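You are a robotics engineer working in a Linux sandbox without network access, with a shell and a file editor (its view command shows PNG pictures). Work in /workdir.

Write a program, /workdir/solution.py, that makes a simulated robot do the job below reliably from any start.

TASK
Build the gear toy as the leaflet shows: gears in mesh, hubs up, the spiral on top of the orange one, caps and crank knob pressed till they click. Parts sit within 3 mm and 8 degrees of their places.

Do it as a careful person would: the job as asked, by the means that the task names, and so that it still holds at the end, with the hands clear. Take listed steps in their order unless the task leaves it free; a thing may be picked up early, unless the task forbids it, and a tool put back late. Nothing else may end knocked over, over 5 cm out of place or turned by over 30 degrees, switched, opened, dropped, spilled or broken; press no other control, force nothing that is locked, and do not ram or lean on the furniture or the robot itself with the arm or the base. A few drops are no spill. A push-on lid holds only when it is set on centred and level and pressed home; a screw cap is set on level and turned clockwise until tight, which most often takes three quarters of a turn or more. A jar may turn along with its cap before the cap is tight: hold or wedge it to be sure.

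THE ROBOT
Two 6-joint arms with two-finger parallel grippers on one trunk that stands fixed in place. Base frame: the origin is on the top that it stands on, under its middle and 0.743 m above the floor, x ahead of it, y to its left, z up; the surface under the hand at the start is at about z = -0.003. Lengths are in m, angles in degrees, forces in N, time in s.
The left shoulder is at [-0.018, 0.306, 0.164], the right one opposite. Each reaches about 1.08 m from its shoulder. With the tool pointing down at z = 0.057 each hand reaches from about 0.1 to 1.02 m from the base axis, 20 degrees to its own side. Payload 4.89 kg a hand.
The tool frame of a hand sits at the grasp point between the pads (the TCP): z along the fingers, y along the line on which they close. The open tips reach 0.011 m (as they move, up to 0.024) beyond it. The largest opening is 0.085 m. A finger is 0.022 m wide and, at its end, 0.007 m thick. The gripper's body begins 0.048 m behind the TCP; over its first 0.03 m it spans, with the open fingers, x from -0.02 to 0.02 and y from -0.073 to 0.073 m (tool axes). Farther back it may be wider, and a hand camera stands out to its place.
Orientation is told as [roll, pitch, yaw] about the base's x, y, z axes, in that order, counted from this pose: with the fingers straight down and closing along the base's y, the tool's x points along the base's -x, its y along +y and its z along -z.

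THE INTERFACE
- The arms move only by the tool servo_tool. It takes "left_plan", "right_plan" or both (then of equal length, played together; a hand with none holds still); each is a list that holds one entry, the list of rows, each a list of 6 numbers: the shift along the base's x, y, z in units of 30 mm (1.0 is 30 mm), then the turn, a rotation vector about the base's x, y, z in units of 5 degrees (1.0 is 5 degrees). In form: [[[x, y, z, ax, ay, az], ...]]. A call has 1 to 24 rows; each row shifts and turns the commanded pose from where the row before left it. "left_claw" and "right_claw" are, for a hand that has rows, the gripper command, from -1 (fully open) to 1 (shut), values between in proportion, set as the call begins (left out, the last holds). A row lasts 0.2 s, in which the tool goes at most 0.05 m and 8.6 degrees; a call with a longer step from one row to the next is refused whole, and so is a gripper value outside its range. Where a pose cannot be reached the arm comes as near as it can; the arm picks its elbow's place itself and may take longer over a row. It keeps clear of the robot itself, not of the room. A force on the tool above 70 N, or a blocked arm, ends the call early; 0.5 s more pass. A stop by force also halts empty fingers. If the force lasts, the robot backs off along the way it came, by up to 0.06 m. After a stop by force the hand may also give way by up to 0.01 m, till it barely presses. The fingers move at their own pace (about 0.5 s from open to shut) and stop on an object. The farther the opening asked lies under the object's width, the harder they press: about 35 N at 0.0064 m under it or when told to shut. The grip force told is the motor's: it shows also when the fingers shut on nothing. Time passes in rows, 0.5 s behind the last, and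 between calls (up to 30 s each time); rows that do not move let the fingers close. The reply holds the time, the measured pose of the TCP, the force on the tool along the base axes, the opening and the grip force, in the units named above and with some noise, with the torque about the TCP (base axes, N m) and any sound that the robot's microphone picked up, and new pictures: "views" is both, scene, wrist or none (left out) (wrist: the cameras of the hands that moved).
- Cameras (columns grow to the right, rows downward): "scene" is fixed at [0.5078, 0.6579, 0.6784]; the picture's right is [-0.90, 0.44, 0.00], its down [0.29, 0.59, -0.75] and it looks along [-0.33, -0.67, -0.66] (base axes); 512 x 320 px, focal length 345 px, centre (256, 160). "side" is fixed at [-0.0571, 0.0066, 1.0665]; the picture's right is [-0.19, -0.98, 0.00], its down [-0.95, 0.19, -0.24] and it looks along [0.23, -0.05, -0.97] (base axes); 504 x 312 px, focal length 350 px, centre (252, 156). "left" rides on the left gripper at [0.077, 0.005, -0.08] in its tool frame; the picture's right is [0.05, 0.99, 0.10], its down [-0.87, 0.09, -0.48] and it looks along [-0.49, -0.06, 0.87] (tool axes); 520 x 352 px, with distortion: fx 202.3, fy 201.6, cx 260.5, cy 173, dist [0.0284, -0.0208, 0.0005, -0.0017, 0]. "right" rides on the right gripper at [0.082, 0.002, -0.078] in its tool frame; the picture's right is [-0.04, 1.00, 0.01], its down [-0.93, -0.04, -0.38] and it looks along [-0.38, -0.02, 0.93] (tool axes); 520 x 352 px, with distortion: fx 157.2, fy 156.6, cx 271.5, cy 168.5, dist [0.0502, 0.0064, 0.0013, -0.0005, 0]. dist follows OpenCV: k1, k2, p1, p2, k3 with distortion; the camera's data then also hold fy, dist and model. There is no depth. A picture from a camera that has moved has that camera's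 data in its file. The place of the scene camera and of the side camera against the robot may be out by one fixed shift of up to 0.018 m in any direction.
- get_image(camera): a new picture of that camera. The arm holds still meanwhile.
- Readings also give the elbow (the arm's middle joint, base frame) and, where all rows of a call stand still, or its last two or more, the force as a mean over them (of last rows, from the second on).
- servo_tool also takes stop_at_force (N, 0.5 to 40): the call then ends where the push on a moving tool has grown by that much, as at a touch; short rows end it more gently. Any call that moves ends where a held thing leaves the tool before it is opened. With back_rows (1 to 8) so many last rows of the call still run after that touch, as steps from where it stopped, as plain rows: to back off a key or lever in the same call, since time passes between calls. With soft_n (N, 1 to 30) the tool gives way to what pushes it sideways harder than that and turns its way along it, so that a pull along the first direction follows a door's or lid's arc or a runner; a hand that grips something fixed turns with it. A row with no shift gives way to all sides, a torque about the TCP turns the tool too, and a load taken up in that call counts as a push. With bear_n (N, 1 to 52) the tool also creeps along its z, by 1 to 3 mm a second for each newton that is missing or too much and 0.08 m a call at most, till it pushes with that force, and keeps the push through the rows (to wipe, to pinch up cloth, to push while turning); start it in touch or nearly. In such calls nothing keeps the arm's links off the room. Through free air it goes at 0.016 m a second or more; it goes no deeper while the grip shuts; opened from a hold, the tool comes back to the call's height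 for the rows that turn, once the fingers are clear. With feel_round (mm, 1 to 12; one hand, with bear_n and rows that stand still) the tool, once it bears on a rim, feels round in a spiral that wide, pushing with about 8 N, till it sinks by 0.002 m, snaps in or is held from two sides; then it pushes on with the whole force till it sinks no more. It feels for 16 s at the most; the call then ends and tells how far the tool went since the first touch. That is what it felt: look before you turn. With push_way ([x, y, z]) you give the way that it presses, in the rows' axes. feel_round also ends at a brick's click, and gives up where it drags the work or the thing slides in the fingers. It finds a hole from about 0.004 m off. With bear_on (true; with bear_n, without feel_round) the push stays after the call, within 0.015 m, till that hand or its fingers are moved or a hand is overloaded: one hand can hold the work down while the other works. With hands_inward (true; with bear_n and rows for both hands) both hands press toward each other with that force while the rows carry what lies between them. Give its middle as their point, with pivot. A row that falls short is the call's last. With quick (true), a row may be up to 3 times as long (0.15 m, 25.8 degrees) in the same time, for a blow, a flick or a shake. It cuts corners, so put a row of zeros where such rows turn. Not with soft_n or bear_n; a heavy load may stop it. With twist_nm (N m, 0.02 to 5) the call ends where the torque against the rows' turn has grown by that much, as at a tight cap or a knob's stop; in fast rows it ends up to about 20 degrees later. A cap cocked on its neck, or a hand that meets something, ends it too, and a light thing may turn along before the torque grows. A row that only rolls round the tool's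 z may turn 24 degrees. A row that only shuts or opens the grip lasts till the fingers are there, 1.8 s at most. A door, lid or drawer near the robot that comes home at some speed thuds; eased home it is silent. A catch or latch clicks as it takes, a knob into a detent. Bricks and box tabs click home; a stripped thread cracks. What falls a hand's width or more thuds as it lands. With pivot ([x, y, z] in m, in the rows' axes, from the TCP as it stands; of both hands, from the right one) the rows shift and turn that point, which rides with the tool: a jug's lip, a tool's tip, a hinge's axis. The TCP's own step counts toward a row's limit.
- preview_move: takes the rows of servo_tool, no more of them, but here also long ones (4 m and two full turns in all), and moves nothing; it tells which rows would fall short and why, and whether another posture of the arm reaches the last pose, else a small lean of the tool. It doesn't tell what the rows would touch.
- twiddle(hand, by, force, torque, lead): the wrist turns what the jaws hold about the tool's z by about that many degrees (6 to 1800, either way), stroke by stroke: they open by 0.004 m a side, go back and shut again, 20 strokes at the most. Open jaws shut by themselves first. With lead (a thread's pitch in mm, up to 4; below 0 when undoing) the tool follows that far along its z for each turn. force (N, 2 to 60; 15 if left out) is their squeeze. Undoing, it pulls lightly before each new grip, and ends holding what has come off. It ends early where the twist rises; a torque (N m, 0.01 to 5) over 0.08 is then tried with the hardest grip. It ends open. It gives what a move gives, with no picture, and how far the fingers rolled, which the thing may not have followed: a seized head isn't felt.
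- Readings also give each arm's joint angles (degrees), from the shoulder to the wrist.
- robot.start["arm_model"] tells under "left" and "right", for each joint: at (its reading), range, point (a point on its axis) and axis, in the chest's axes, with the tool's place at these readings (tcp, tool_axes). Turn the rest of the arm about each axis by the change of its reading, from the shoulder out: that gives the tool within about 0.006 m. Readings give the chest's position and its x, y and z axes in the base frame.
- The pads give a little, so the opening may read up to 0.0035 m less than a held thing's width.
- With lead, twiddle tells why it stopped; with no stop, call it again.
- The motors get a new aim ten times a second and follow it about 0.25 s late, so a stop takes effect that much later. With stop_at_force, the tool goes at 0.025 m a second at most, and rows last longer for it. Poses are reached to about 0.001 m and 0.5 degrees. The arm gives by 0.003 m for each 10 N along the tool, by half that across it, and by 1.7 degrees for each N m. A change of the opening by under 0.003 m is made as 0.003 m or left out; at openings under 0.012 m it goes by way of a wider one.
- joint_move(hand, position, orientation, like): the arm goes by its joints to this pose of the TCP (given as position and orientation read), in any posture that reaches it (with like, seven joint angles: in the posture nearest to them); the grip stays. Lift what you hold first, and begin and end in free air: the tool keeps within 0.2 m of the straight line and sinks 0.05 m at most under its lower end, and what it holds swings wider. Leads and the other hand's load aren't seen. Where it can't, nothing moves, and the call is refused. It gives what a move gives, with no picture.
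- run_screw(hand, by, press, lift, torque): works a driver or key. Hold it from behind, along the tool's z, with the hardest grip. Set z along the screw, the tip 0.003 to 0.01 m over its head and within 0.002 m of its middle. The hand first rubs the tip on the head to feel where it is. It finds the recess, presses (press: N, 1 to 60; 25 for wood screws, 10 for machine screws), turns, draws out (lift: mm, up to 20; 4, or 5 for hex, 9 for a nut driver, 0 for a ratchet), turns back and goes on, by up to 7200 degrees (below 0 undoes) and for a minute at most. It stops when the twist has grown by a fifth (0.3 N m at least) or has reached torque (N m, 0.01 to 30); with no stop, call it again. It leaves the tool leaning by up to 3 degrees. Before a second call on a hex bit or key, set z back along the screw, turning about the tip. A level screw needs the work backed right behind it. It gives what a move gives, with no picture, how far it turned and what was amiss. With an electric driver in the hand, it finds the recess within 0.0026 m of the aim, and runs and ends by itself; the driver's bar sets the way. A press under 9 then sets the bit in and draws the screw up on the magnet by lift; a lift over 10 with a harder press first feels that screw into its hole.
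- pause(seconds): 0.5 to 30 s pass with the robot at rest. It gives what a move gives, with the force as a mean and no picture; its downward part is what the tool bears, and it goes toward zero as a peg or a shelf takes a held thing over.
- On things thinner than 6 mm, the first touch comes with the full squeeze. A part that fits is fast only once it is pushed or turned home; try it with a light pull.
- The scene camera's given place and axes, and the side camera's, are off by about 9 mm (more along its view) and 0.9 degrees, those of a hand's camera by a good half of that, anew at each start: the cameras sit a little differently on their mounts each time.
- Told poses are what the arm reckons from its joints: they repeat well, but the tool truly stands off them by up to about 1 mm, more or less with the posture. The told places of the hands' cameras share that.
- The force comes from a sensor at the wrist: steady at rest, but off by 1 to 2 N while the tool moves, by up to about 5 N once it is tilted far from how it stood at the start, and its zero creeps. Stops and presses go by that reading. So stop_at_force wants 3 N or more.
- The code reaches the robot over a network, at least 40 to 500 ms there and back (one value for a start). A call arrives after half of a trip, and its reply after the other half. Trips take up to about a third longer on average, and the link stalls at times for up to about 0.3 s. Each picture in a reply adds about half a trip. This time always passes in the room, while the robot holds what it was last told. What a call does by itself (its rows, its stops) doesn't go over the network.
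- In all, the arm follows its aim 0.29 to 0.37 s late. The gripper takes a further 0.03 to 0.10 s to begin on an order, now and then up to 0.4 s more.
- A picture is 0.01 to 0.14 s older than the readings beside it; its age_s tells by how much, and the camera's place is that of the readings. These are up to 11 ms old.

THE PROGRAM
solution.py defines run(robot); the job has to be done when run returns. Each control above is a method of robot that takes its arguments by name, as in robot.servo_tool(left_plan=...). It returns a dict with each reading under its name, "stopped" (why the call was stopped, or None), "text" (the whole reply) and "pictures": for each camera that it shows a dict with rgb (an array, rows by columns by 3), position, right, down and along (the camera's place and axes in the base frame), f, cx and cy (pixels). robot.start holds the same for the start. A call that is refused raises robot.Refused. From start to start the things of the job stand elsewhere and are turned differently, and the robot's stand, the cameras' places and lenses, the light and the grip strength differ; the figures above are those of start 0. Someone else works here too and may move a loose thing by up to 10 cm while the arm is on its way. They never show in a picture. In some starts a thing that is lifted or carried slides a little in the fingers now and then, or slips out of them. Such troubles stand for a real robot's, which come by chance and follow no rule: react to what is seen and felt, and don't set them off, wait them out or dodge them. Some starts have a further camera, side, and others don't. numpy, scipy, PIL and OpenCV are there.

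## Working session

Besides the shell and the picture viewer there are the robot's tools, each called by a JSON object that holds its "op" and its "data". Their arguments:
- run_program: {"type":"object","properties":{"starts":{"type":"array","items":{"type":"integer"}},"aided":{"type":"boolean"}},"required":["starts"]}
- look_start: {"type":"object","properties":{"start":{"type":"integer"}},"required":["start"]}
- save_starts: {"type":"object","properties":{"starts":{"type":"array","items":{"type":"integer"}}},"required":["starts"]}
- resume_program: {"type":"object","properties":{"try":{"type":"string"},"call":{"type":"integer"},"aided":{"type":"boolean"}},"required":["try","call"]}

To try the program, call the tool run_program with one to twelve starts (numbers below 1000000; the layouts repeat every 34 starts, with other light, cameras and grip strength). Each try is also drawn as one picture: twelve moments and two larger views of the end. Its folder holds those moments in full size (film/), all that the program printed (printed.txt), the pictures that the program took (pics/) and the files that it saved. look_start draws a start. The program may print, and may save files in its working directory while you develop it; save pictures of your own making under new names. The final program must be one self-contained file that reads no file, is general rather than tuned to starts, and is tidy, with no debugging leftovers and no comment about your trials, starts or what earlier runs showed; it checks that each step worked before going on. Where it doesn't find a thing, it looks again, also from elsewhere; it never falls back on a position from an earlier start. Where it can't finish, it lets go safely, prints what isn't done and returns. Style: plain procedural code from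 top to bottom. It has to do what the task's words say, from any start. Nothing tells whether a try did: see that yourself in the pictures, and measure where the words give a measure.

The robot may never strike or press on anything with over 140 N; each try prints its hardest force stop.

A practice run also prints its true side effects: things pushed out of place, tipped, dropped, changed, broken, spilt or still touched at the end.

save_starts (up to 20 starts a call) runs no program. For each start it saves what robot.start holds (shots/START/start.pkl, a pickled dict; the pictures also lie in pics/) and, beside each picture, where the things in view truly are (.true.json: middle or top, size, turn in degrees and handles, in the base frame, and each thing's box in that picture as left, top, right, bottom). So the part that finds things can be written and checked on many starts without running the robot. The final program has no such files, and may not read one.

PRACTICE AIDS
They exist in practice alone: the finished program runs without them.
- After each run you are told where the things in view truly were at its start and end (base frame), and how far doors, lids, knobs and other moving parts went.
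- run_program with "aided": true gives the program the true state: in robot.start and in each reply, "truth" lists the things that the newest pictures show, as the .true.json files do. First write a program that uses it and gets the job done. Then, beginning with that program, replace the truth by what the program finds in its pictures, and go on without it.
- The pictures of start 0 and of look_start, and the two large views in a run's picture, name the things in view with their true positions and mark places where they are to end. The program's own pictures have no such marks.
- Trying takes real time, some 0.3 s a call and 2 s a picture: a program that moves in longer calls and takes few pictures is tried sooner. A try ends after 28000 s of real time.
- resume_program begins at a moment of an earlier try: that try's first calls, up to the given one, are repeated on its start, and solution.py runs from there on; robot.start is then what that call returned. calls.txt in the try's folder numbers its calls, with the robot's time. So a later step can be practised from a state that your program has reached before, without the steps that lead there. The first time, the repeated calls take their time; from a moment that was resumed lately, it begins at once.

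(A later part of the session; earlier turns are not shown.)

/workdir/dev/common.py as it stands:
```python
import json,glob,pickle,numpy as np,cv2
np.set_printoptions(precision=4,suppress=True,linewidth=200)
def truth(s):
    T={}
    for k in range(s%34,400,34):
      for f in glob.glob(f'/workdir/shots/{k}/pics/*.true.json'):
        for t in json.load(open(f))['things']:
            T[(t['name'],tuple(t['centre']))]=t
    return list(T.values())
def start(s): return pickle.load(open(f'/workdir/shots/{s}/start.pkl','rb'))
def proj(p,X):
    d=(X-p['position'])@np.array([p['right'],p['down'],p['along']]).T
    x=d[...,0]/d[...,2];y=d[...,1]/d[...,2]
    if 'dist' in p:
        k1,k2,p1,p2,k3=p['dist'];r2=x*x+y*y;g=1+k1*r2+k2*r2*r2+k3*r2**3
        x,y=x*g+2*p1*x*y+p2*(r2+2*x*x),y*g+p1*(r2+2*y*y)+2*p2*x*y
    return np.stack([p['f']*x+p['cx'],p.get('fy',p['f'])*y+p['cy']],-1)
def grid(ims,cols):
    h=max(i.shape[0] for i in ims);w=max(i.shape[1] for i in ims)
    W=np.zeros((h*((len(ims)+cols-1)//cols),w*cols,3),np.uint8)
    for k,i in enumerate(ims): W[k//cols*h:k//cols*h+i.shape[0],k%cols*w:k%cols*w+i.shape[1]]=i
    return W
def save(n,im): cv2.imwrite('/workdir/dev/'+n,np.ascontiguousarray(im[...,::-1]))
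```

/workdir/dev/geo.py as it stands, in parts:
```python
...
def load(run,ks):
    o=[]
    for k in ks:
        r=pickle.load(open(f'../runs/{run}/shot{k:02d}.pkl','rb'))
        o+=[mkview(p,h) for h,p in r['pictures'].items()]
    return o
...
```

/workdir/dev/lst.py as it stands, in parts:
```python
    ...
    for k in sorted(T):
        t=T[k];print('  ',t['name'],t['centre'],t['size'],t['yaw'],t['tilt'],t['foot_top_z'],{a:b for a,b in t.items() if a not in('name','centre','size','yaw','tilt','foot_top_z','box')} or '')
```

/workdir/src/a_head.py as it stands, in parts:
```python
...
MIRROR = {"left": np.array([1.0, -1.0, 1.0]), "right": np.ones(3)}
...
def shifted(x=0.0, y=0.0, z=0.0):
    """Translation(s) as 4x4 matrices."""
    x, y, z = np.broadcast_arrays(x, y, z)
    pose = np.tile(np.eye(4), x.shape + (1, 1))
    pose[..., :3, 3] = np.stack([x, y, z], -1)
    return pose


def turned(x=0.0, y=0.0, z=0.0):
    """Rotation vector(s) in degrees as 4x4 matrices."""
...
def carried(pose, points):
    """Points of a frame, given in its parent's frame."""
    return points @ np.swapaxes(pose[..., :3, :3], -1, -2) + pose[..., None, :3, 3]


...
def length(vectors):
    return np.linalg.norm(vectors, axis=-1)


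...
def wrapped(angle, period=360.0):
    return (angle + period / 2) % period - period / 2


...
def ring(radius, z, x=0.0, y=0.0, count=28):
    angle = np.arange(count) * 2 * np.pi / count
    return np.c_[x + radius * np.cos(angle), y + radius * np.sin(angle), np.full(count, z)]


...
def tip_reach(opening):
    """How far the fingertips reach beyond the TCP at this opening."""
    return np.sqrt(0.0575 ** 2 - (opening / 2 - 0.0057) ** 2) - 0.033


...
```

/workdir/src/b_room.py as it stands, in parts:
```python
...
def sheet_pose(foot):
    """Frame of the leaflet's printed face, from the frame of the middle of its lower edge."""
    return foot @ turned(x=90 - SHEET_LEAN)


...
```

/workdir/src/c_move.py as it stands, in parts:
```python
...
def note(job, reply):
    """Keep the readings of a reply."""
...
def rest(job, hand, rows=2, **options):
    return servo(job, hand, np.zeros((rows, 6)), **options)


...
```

View /workdir/dev/a.png

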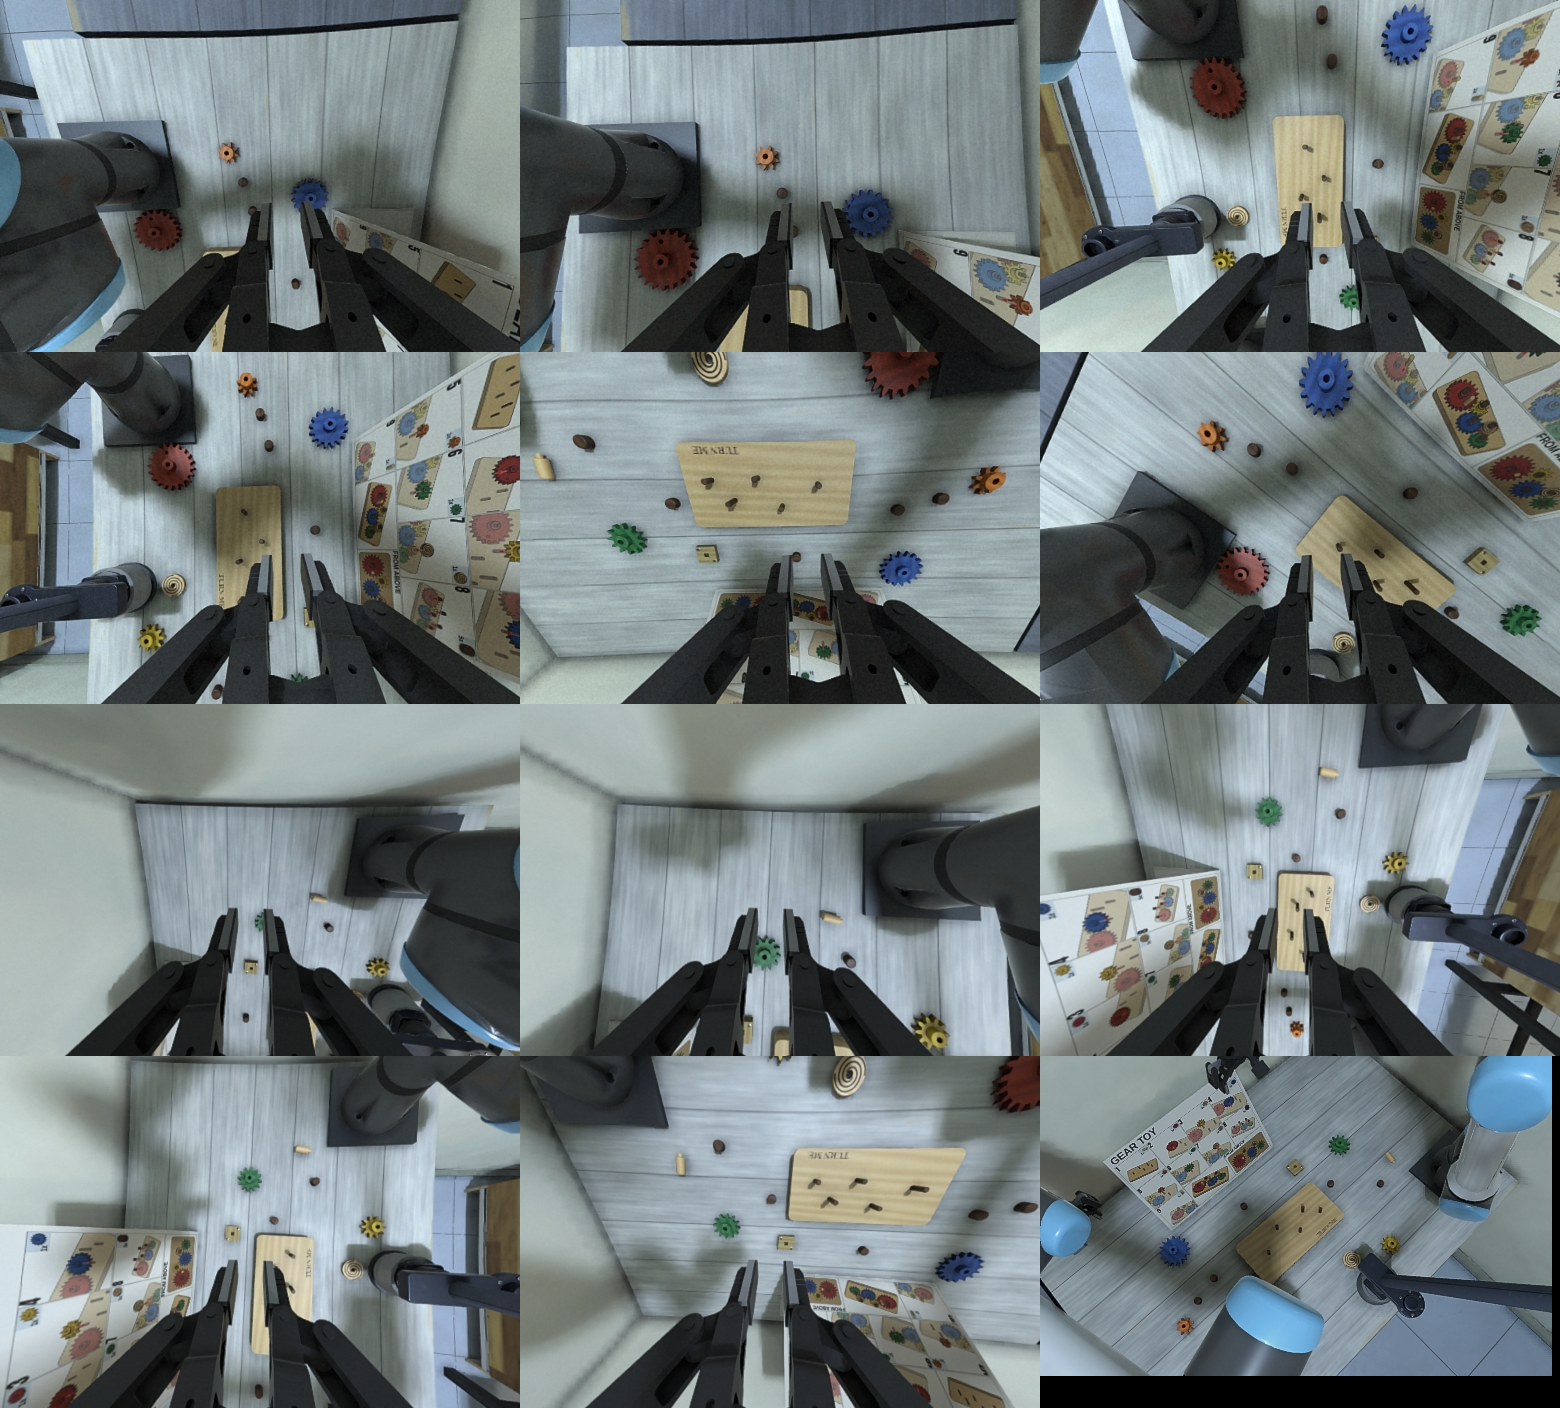

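View /workdir/runs/009_start3/film.png

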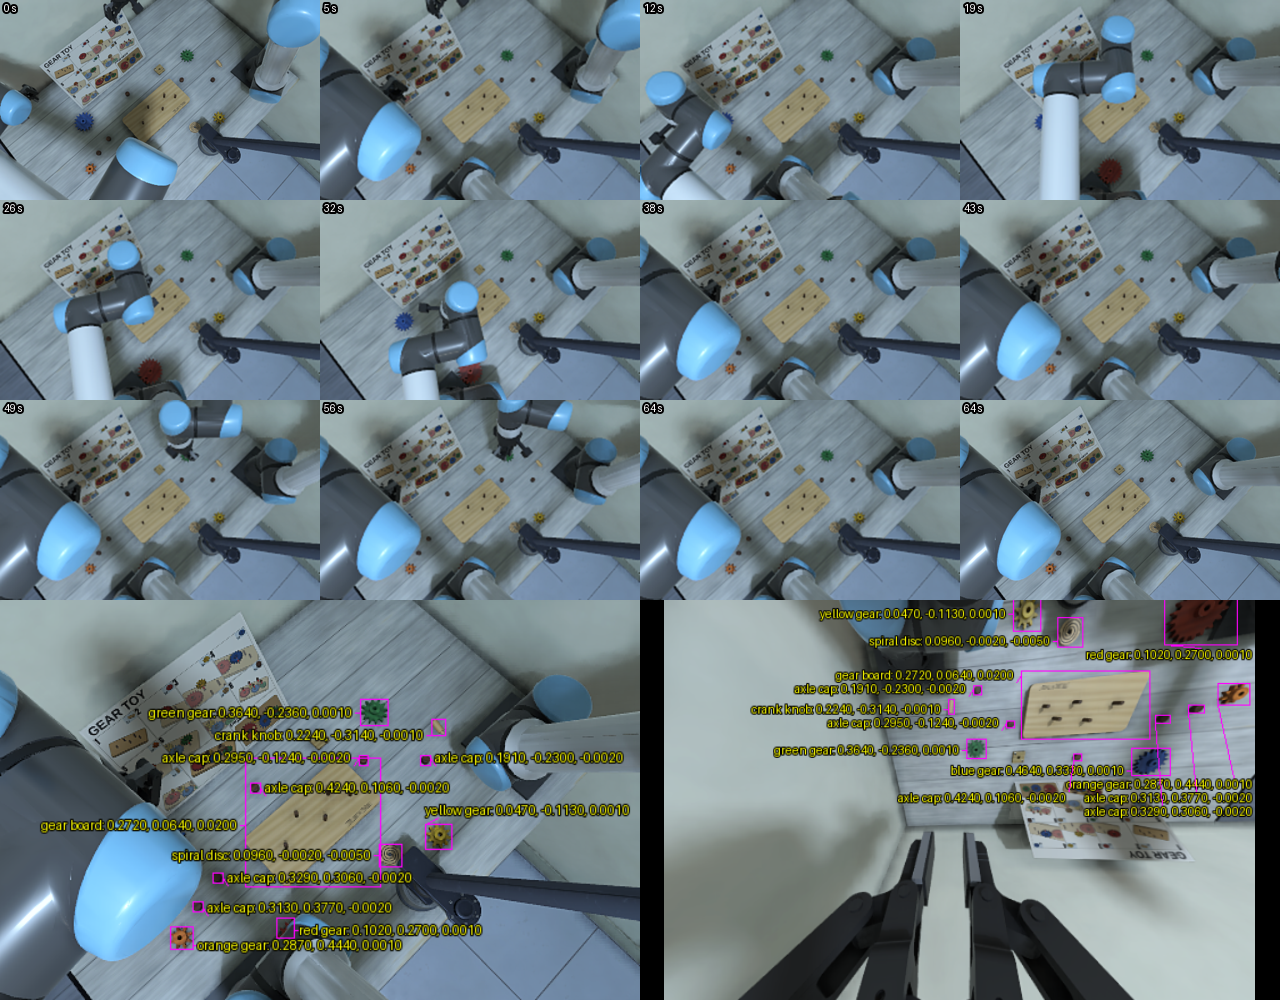

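```bash
cd /workdir && cat > src/d_see.py <<'EOF'


# ---------------------------------------------------------------- cameras

def view_from(job, hand):
    """The hand camera's picture in the last reply, with all that is needed to measure in it."""
    picture = job.reply["pictures"][hand]
    told = shifted(*picture["position"])
    axes = np.array([picture["right"], picture["down"], picture["along"]]).T
    told[:3, :3] = Rotation.from_matrix(axes).as_matrix()
    view = SimpleNamespace(
        hand=hand, told=told, tool=job.pose[hand], rgb=picture["rgb"].astype(np.float32),
        focal=np.array([picture["f"], picture.get("fy", picture["f"])]),
        centre=np.array([picture["cx"], picture["cy"]]) - 0.5,
        dist=np.array(picture.get("dist", np.zeros(5)), float))
    view.open = ~silhouette(job, view, [carried(view.tool, h) for h in finger_hulls(job.width[hand])])
    return view


def look(job, hand):
    rest(job, hand, views="wrist")
    return view_from(job, hand)


def camera_of(job, view):
    return view.told @ job.mount[view.hand]


def pixels_of(view, local):
    """Pixels of points in the camera's frame; far outside the picture for what it cannot see."""
    flat = local[..., :2] / np.maximum(local[..., 2:], 1e-4)
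    x, y = np.moveaxis(flat / np.maximum(length(flat)[..., None] / 2.4, 1), -1, 0)
    k1, k2, p1, p2, k3 = view.dist
    squares = np.linspace(0, 5.8, 59)
    rising = 1 + 3 * k1 * squares + 5 * k2 * squares ** 2 + 7 * k3 * squares ** 3 > 0.1
    r2 = np.minimum(x * x + y * y, squares[np.cumprod(rising) > 0][-1])
    bent = flat * (1 + k1 * r2 + k2 * r2 ** 2 + k3 * r2 ** 3)[..., None]
    bent += np.stack([2 * p1 * x * y + p2 * (r2 + 2 * x * x), p1 * (r2 + 2 * y * y) + 2 * p2 * x * y], -1)
    return np.clip(bent * view.focal + view.centre, -9000, 9000)


def project(job, view, points):
    camera = camera_of(job, view)
    return pixels_of(view, (points - camera[:3, 3]) @ camera[:3, :3])


def sample(image, pixels):
    """Bilinear values of an image at these pixels; zero outside."""
    flat = pixels.reshape(-1, 2).astype(np.float32)
    padded = np.resize(flat, (len(flat) // 1000 + 1, 1000, 2))
    values = cv2.remap(image.astype(np.float32, copy=False), padded, None, cv2.INTER_LINEAR)
    return values.reshape((-1,) + image.shape[2:])[:len(flat)].reshape(pixels.shape[:-1] + image.shape[2:])


def silhouette(job, view, hulls):
    """Mask of the pixels that these convex bodies cover."""
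    mask = np.zeros(view.rgb.shape[:2], np.uint8)
    for hull in hulls:
        cv2.fillConvexPoly(mask, cv2.convexHull(np.round(project(job, view, hull)).astype(np.int32)), 1)
    return mask > 0


def finger_hulls(opening):
    """Convex bodies in the tool frame that hold the fingers, with a little to spare."""
    tip, half = tip_reach(opening), opening / 2
    sections = [(0.013, half - 0.001, half + 0.009, tip + 0.001),
                (0.014, half - 0.001, half + 0.016, tip - 0.036),
                (0.021, half - 0.002, half + 0.03, tip - 0.042),
                (0.022, 0, 0.055 + 0.4 * half, -0.06)]
    levels = [np.array([[x, y, z] for x in (-wide, wide) for y in (inner, outer)])
              for wide, inner, outer, z in sections]
    return [np.r_[a, b] * [1, side, 1] for a, b in zip(levels, levels[1:]) for side in (1, -1)]
EOF
cat > dev/off.py <<'EOF'
import sys,glob,time,os
from common import *
for f in sorted(glob.glob('/workdir/src/*.py')): exec(compile(open(f).read(),f,'exec'))
def mkjob():
    return SimpleNamespace(robot=None, pose={}, width={}, table=-0.005, scale=0.97, board=None, leaflet=None, block=None, parts=[], random=np.random.default_rng(0),mount={h:np.eye(4) for h in MIRROR})
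def survey_views(job,s):
    S=pickle.load(open(sorted(glob.glob(f'/workdir/runs/*_start{s}/survey.pkl'))[-1],'rb'));V=[]
    for r in S[1:]:
        note(job,r)
        for h in r['pictures']: V.append(view_from(job,h))
    return V
def tr(s,name): return [t for t in truth(s) if name in t['name']]
EOF
cd dev && cat > t6.py <<'EOF'
from off import *
ims=[]
xs=np.arange(0.85,-0.15,-.003);ys=np.arange(0.8,-0.8,-.003)
for s in [0,3,5,8,10,13,16,17,27,31]:
    job=mkjob();V=survey_views(job,s);L=tr(s,'leaflet')[0];z=L['foot_top_z'][0]
    G=np.stack(np.broadcast_arrays(xs[:,None],ys[None],z),-1);best=np.zeros(G.shape[:2]);im=np.zeros(G.shape)
    for v in V:
        uv=project(job,v,G);w=(sample(v.open,uv)>.99)/length(G-v.told[:3,3])**3
        im[w>best]=sample(v.rgb,uv)[w>best];best=np.maximum(w,best)
    im=im.astype(np.uint8)
    for y in(-.5,-.6,-.7,.6): cv2.line(im,(int((0.8-y)/.003),0),(int((0.8-y)/.003),999),(255,0,0) if y==-.6 else (0,255,0))
    for x in(.6,.7): cv2.line(im,(0,int((0.85-x)/.003)),(999,int((0.85-x)/.003)),(0,255,0))
    cv2.putText(im,f"{s} {L['centre'][:2]} {L['yaw']}",(3,14),0,.5,(255,255,0));ims.append(im)
v=V[2];ims.append((v.rgb+60*~v.open[...,None]*np.array([1,0,0])).clip(0,255).astype(np.uint8))
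v=V[8];ims.append((v.rgb+60*~v.open[...,None]*np.array([1,0,0])).clip(0,255).astype(np.uint8))
save('a.png',grid(ims,3))
EOF
python t6.py
```

```text
(no output)
```

View /workdir/dev/a.png

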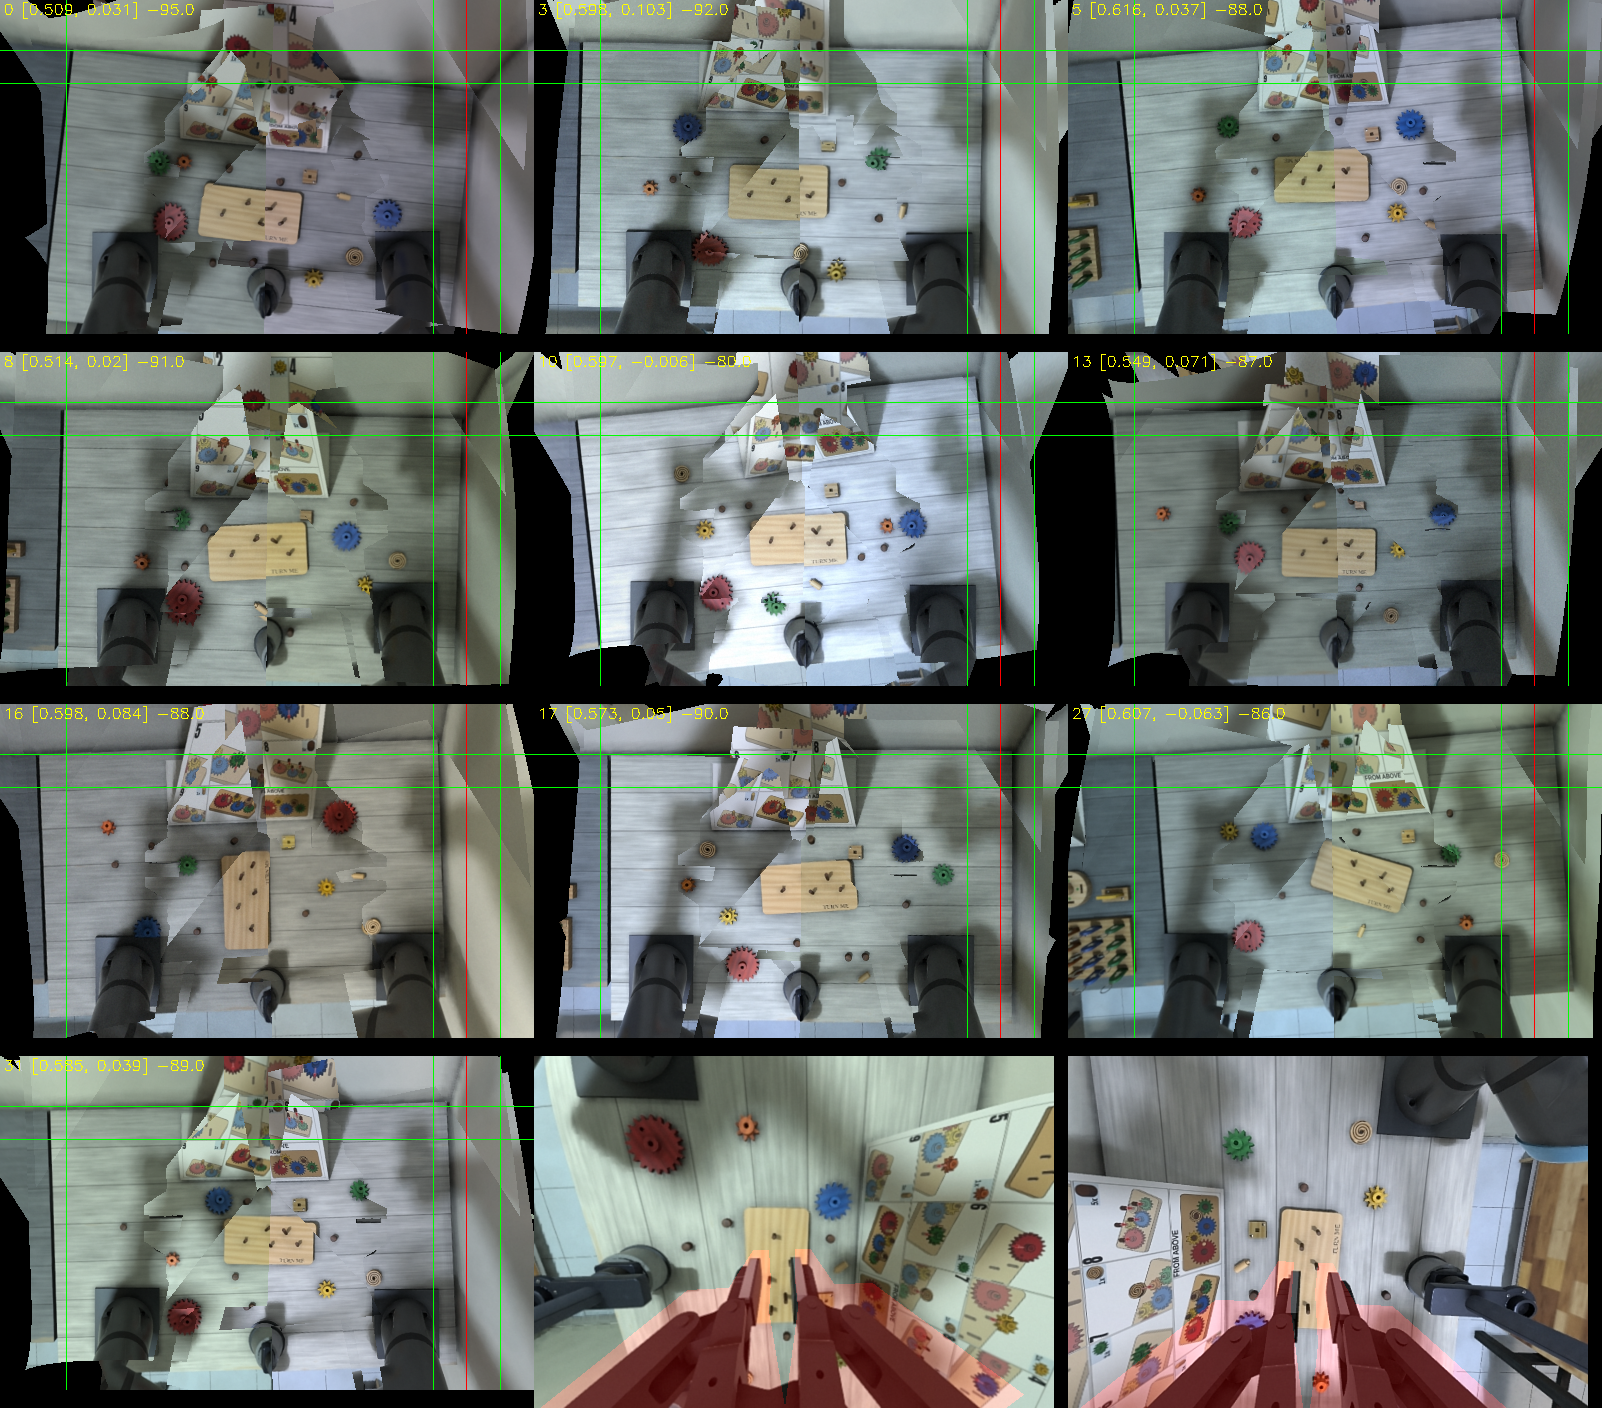

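```bash
cd /workdir/dev && cat > t7.py <<'EOF'
from off import *
from collections import defaultdict
D=defaultdict(list);ims=[]
xs=np.arange(0.5,0.0,-.01);ys=np.arange(0.5,-0.5,-.01)
for s in [0,3,5,8,10,13,16,17,27,31]:
    job=mkjob();V=survey_views(job,s);L=tr(s,'leaflet')[0];z=L['foot_top_z'][0]
    G=np.stack(np.broadcast_arrays(xs[:,None],ys[None],z),-1)
    for vi,v in enumerate(V):
        uv=project(job,v,G);ok=sample(v.open,uv)>.99;c=sample(v.rgb,uv)[ok];c=c[c.sum(1)>np.percentile(c.sum(1),30)]
        g=np.median(c/c.mean(1,keepdims=True),0)*np.median(c.mean(1));wb=v.rgb/g.astype(np.float32)
        hsv=lambda c:cv2.cvtColor(c[None].astype(np.float32),cv2.COLOR_RGB2HSV)[0]
        D['table'].append(hsv(sample(wb,uv)[ok][::20]))
        D['level'].append(np.array([[0,0,g.mean()]]))
        for t in truth(s):
            n=t['name']
            if 'leaf' in n: continue
            r={'axle cap':.003,'crank knob':.002,'gear board':.05,'spiral disc':.013}.get(n,.009 if 'orange' in n else .012)
            P=ring(r,z+.015,*t['centre'][:2],12);uv=project(job,v,P)
            if (sample(v.open,uv)>.99).all():
                best=None
                for dx in np.arange(-.012,.013,.003):
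                    for dy in np.arange(-.012,.013,.003):
                        c=sample(wb,project(job,v,P+[dx,dy,0]));q=hsv(c);sc=np.percentile(q[:,1],30)
                        if best is None or sc>best[0]: best=(sc,c)
                D[n].append(hsv(np.median(best[1],0)[None]))
        if vi in(3,9) and s in (3,10,27):
            w=L['size'][0];F=sheet_pose(shifted(*L['centre'][:2],z)@turned(z=L['yaw'])@shifted(y=-L['size'][1]/2))
            a=np.linspace(-.55,.55,520);b=np.linspace(.76,-.05,383);P=np.stack(np.broadcast_arrays(a[None]*w,b[:,None]*w,0),-1)
            ims.append((sample(wb,project(job,v,carried(F,P)))*150).clip(0,255).astype(np.uint8))
for n in D:
    a=np.concatenate(D[n]);a[:,0]=wrapped(a[:,0]-100)+100
    print(n,len(a),*[np.percentile(a[:,k],[2,10,50,90,98]).round(2) for k in range(3)])
save('a.png',grid(ims,3))
EOF
python t7.py
```

```text
table 13720 [-59.26  13.85  72.47 239.31 266.52] [0.   0.01 0.02 0.32 0.58] [0.18 0.38 0.94 1.19 1.39]
level 117 [0. 0. 0. 0. 0.] [0. 0. 0. 0. 0.] [101.3  111.25 143.88 181.14 214.47]
red gear 48 [-9.92 -7.15 -0.08  5.64  9.68] [0.41 0.45 0.65 0.72 0.74] [0.34 0.37 0.51 1.08 1.18]
orange gear 54 [15.35 16.27 20.16 23.43 24.63] [0.58 0.64 0.74 0.81 0.83] [0.45 0.48 0.73 0.98 1.48]
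green gear 55 [121.15 124.94 130.85 136.4  140.64] [0.36 0.41 0.49 0.56 0.63] [0.33 0.38 0.47 0.67 0.77]
axle cap 275 [ 9.56 15.83 20.64 25.08 27.33] [0.19 0.26 0.35 0.41 0.45] [0.19 0.24 0.48 0.59 0.67]
crank knob 56 [30.57 31.05 33.41 36.5  37.15] [0.31 0.36 0.39 0.43 0.46] [0.63 0.69 1.02 1.33 1.41]
gear board 22 [29.73 30.09 32.89 37.01 38.37] [0.29 0.31 0.35 0.38 0.39] [1.07 1.11 1.23 1.42 1.5 ]
yellow gear 46 [38.57 40.09 42.66 45.07 45.53] [0.53 0.62 0.71 0.82 0.87] [0.46 0.54 0.95 1.17 1.37]
blue gear 59 [213.7  216.06 220.5  224.08 225.07] [0.53 0.59 0.65 0.73 0.79] [0.35 0.46 0.75 0.94 1.04]
spiral disc 50 [26.58 31.02 33.59 36.48 38.55] [0.3  0.32 0.36 0.44 0.45] [0.54 0.57 0.83 1.05 1.1 ]
```

View /workdir/dev/a.png

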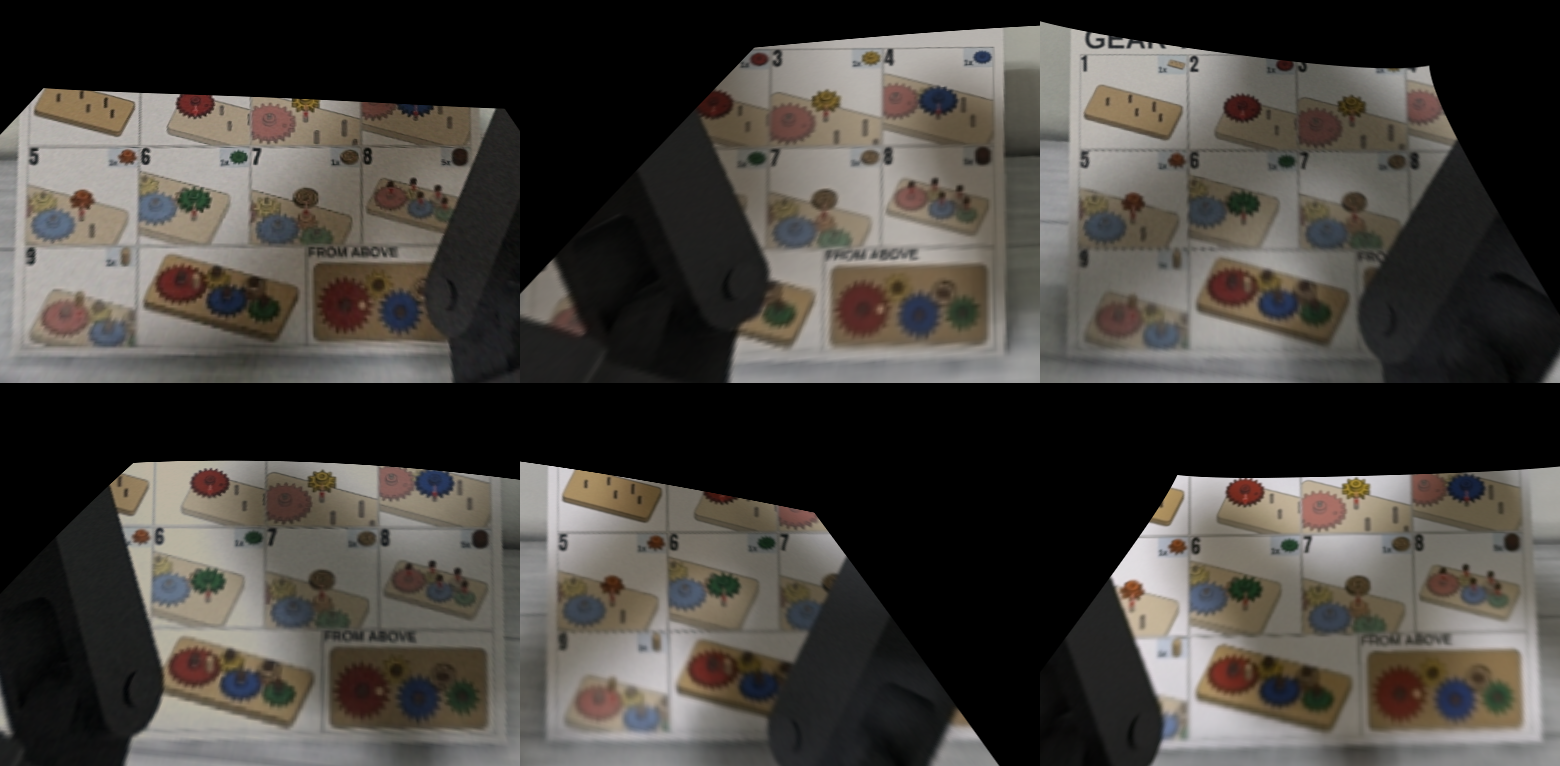

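```bash
cd /workdir/dev && cat > t8.py <<'EOF'
from off import *
xs=np.arange(0.5,0.0,-.01);ys=np.arange(0.5,-0.5,-.01)
acc=0;wt=0
for s in [0,3,5,8,10,13,16,17,27,31]:
    job=mkjob();V=survey_views(job,s);L=tr(s,'leaflet')[0];z=L['foot_top_z'][0]
    G=np.stack(np.broadcast_arrays(xs[:,None],ys[None],z),-1)
    for vi,v in enumerate(V):
        uv=project(job,v,G);ok=sample(v.open,uv)>.99;c=sample(v.rgb,uv)[ok];c=c[c.sum(1)>np.percentile(c.sum(1),30)]
        g=np.median(c/c.mean(1,keepdims=True),0)*np.median(c.mean(1));wb=v.rgb/g.astype(np.float32)
        w=L['size'][0];F=sheet_pose(shifted(*L['centre'][:2],z)@turned(z=L['yaw'])@shifted(y=-L['size'][1]/2))
        a=(np.arange(400)+.5)/400-.5;b=.6-(np.arange(240)+.5)/400;P=np.stack(np.broadcast_arrays(a[None]*w,b[:,None]*w,0),-1)
        uv=project(job,v,carried(F,P));o=(sample(v.open,uv)>.99)[...,None];c=sample(wb,uv);acc=acc+o*c/(c.max(-1,keepdims=True)+.02);wt=wt+o
im=(acc/np.maximum(wt,1)).astype(np.float32)
sm=cv2.resize(im,(40,15),interpolation=cv2.INTER_AREA);h=cv2.cvtColor(sm,cv2.COLOR_RGB2HSV)
for row in h:
    print(''.join('b' if 190<H<260 and S>.12 else 'g' if 80<H<170 and S>.15 else '.' if S<.16 else 'r' if (H<14 or H>330) else 'W' if S>.36 else 'w' for H,S,_ in row))
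EOF
python t8.py
```

```text
...www.........r........w....www.bb.....
..wWWWWWww...rrrrw..wwwwWw...rrr.bb.ww..
...wwwwWWw...wwwwwwwrrrwwwwwwwwwwwwwwww.
................wwwwwrwwwwwww.....wwww..
.........w..................w...........
...........ww...........................
.wwwwWw.......ggww..wwwwww....wrww..w...
.....wwww..bb.wwww..ww..wwww...ww.......
...b.wwww...wwwww....bb....w............
.............ww.........................
............wrrWWwww.....wwWWWWWwwwwwww.
...........wWrrWw...wWww.wWrrWWw..wwwww.
..wrrwwww..wwwWWwbb.wwww.wrrrrwbbb.wgww.
..wwrw...........wwwwww..wWWrWw...wwwww.
........................................
```

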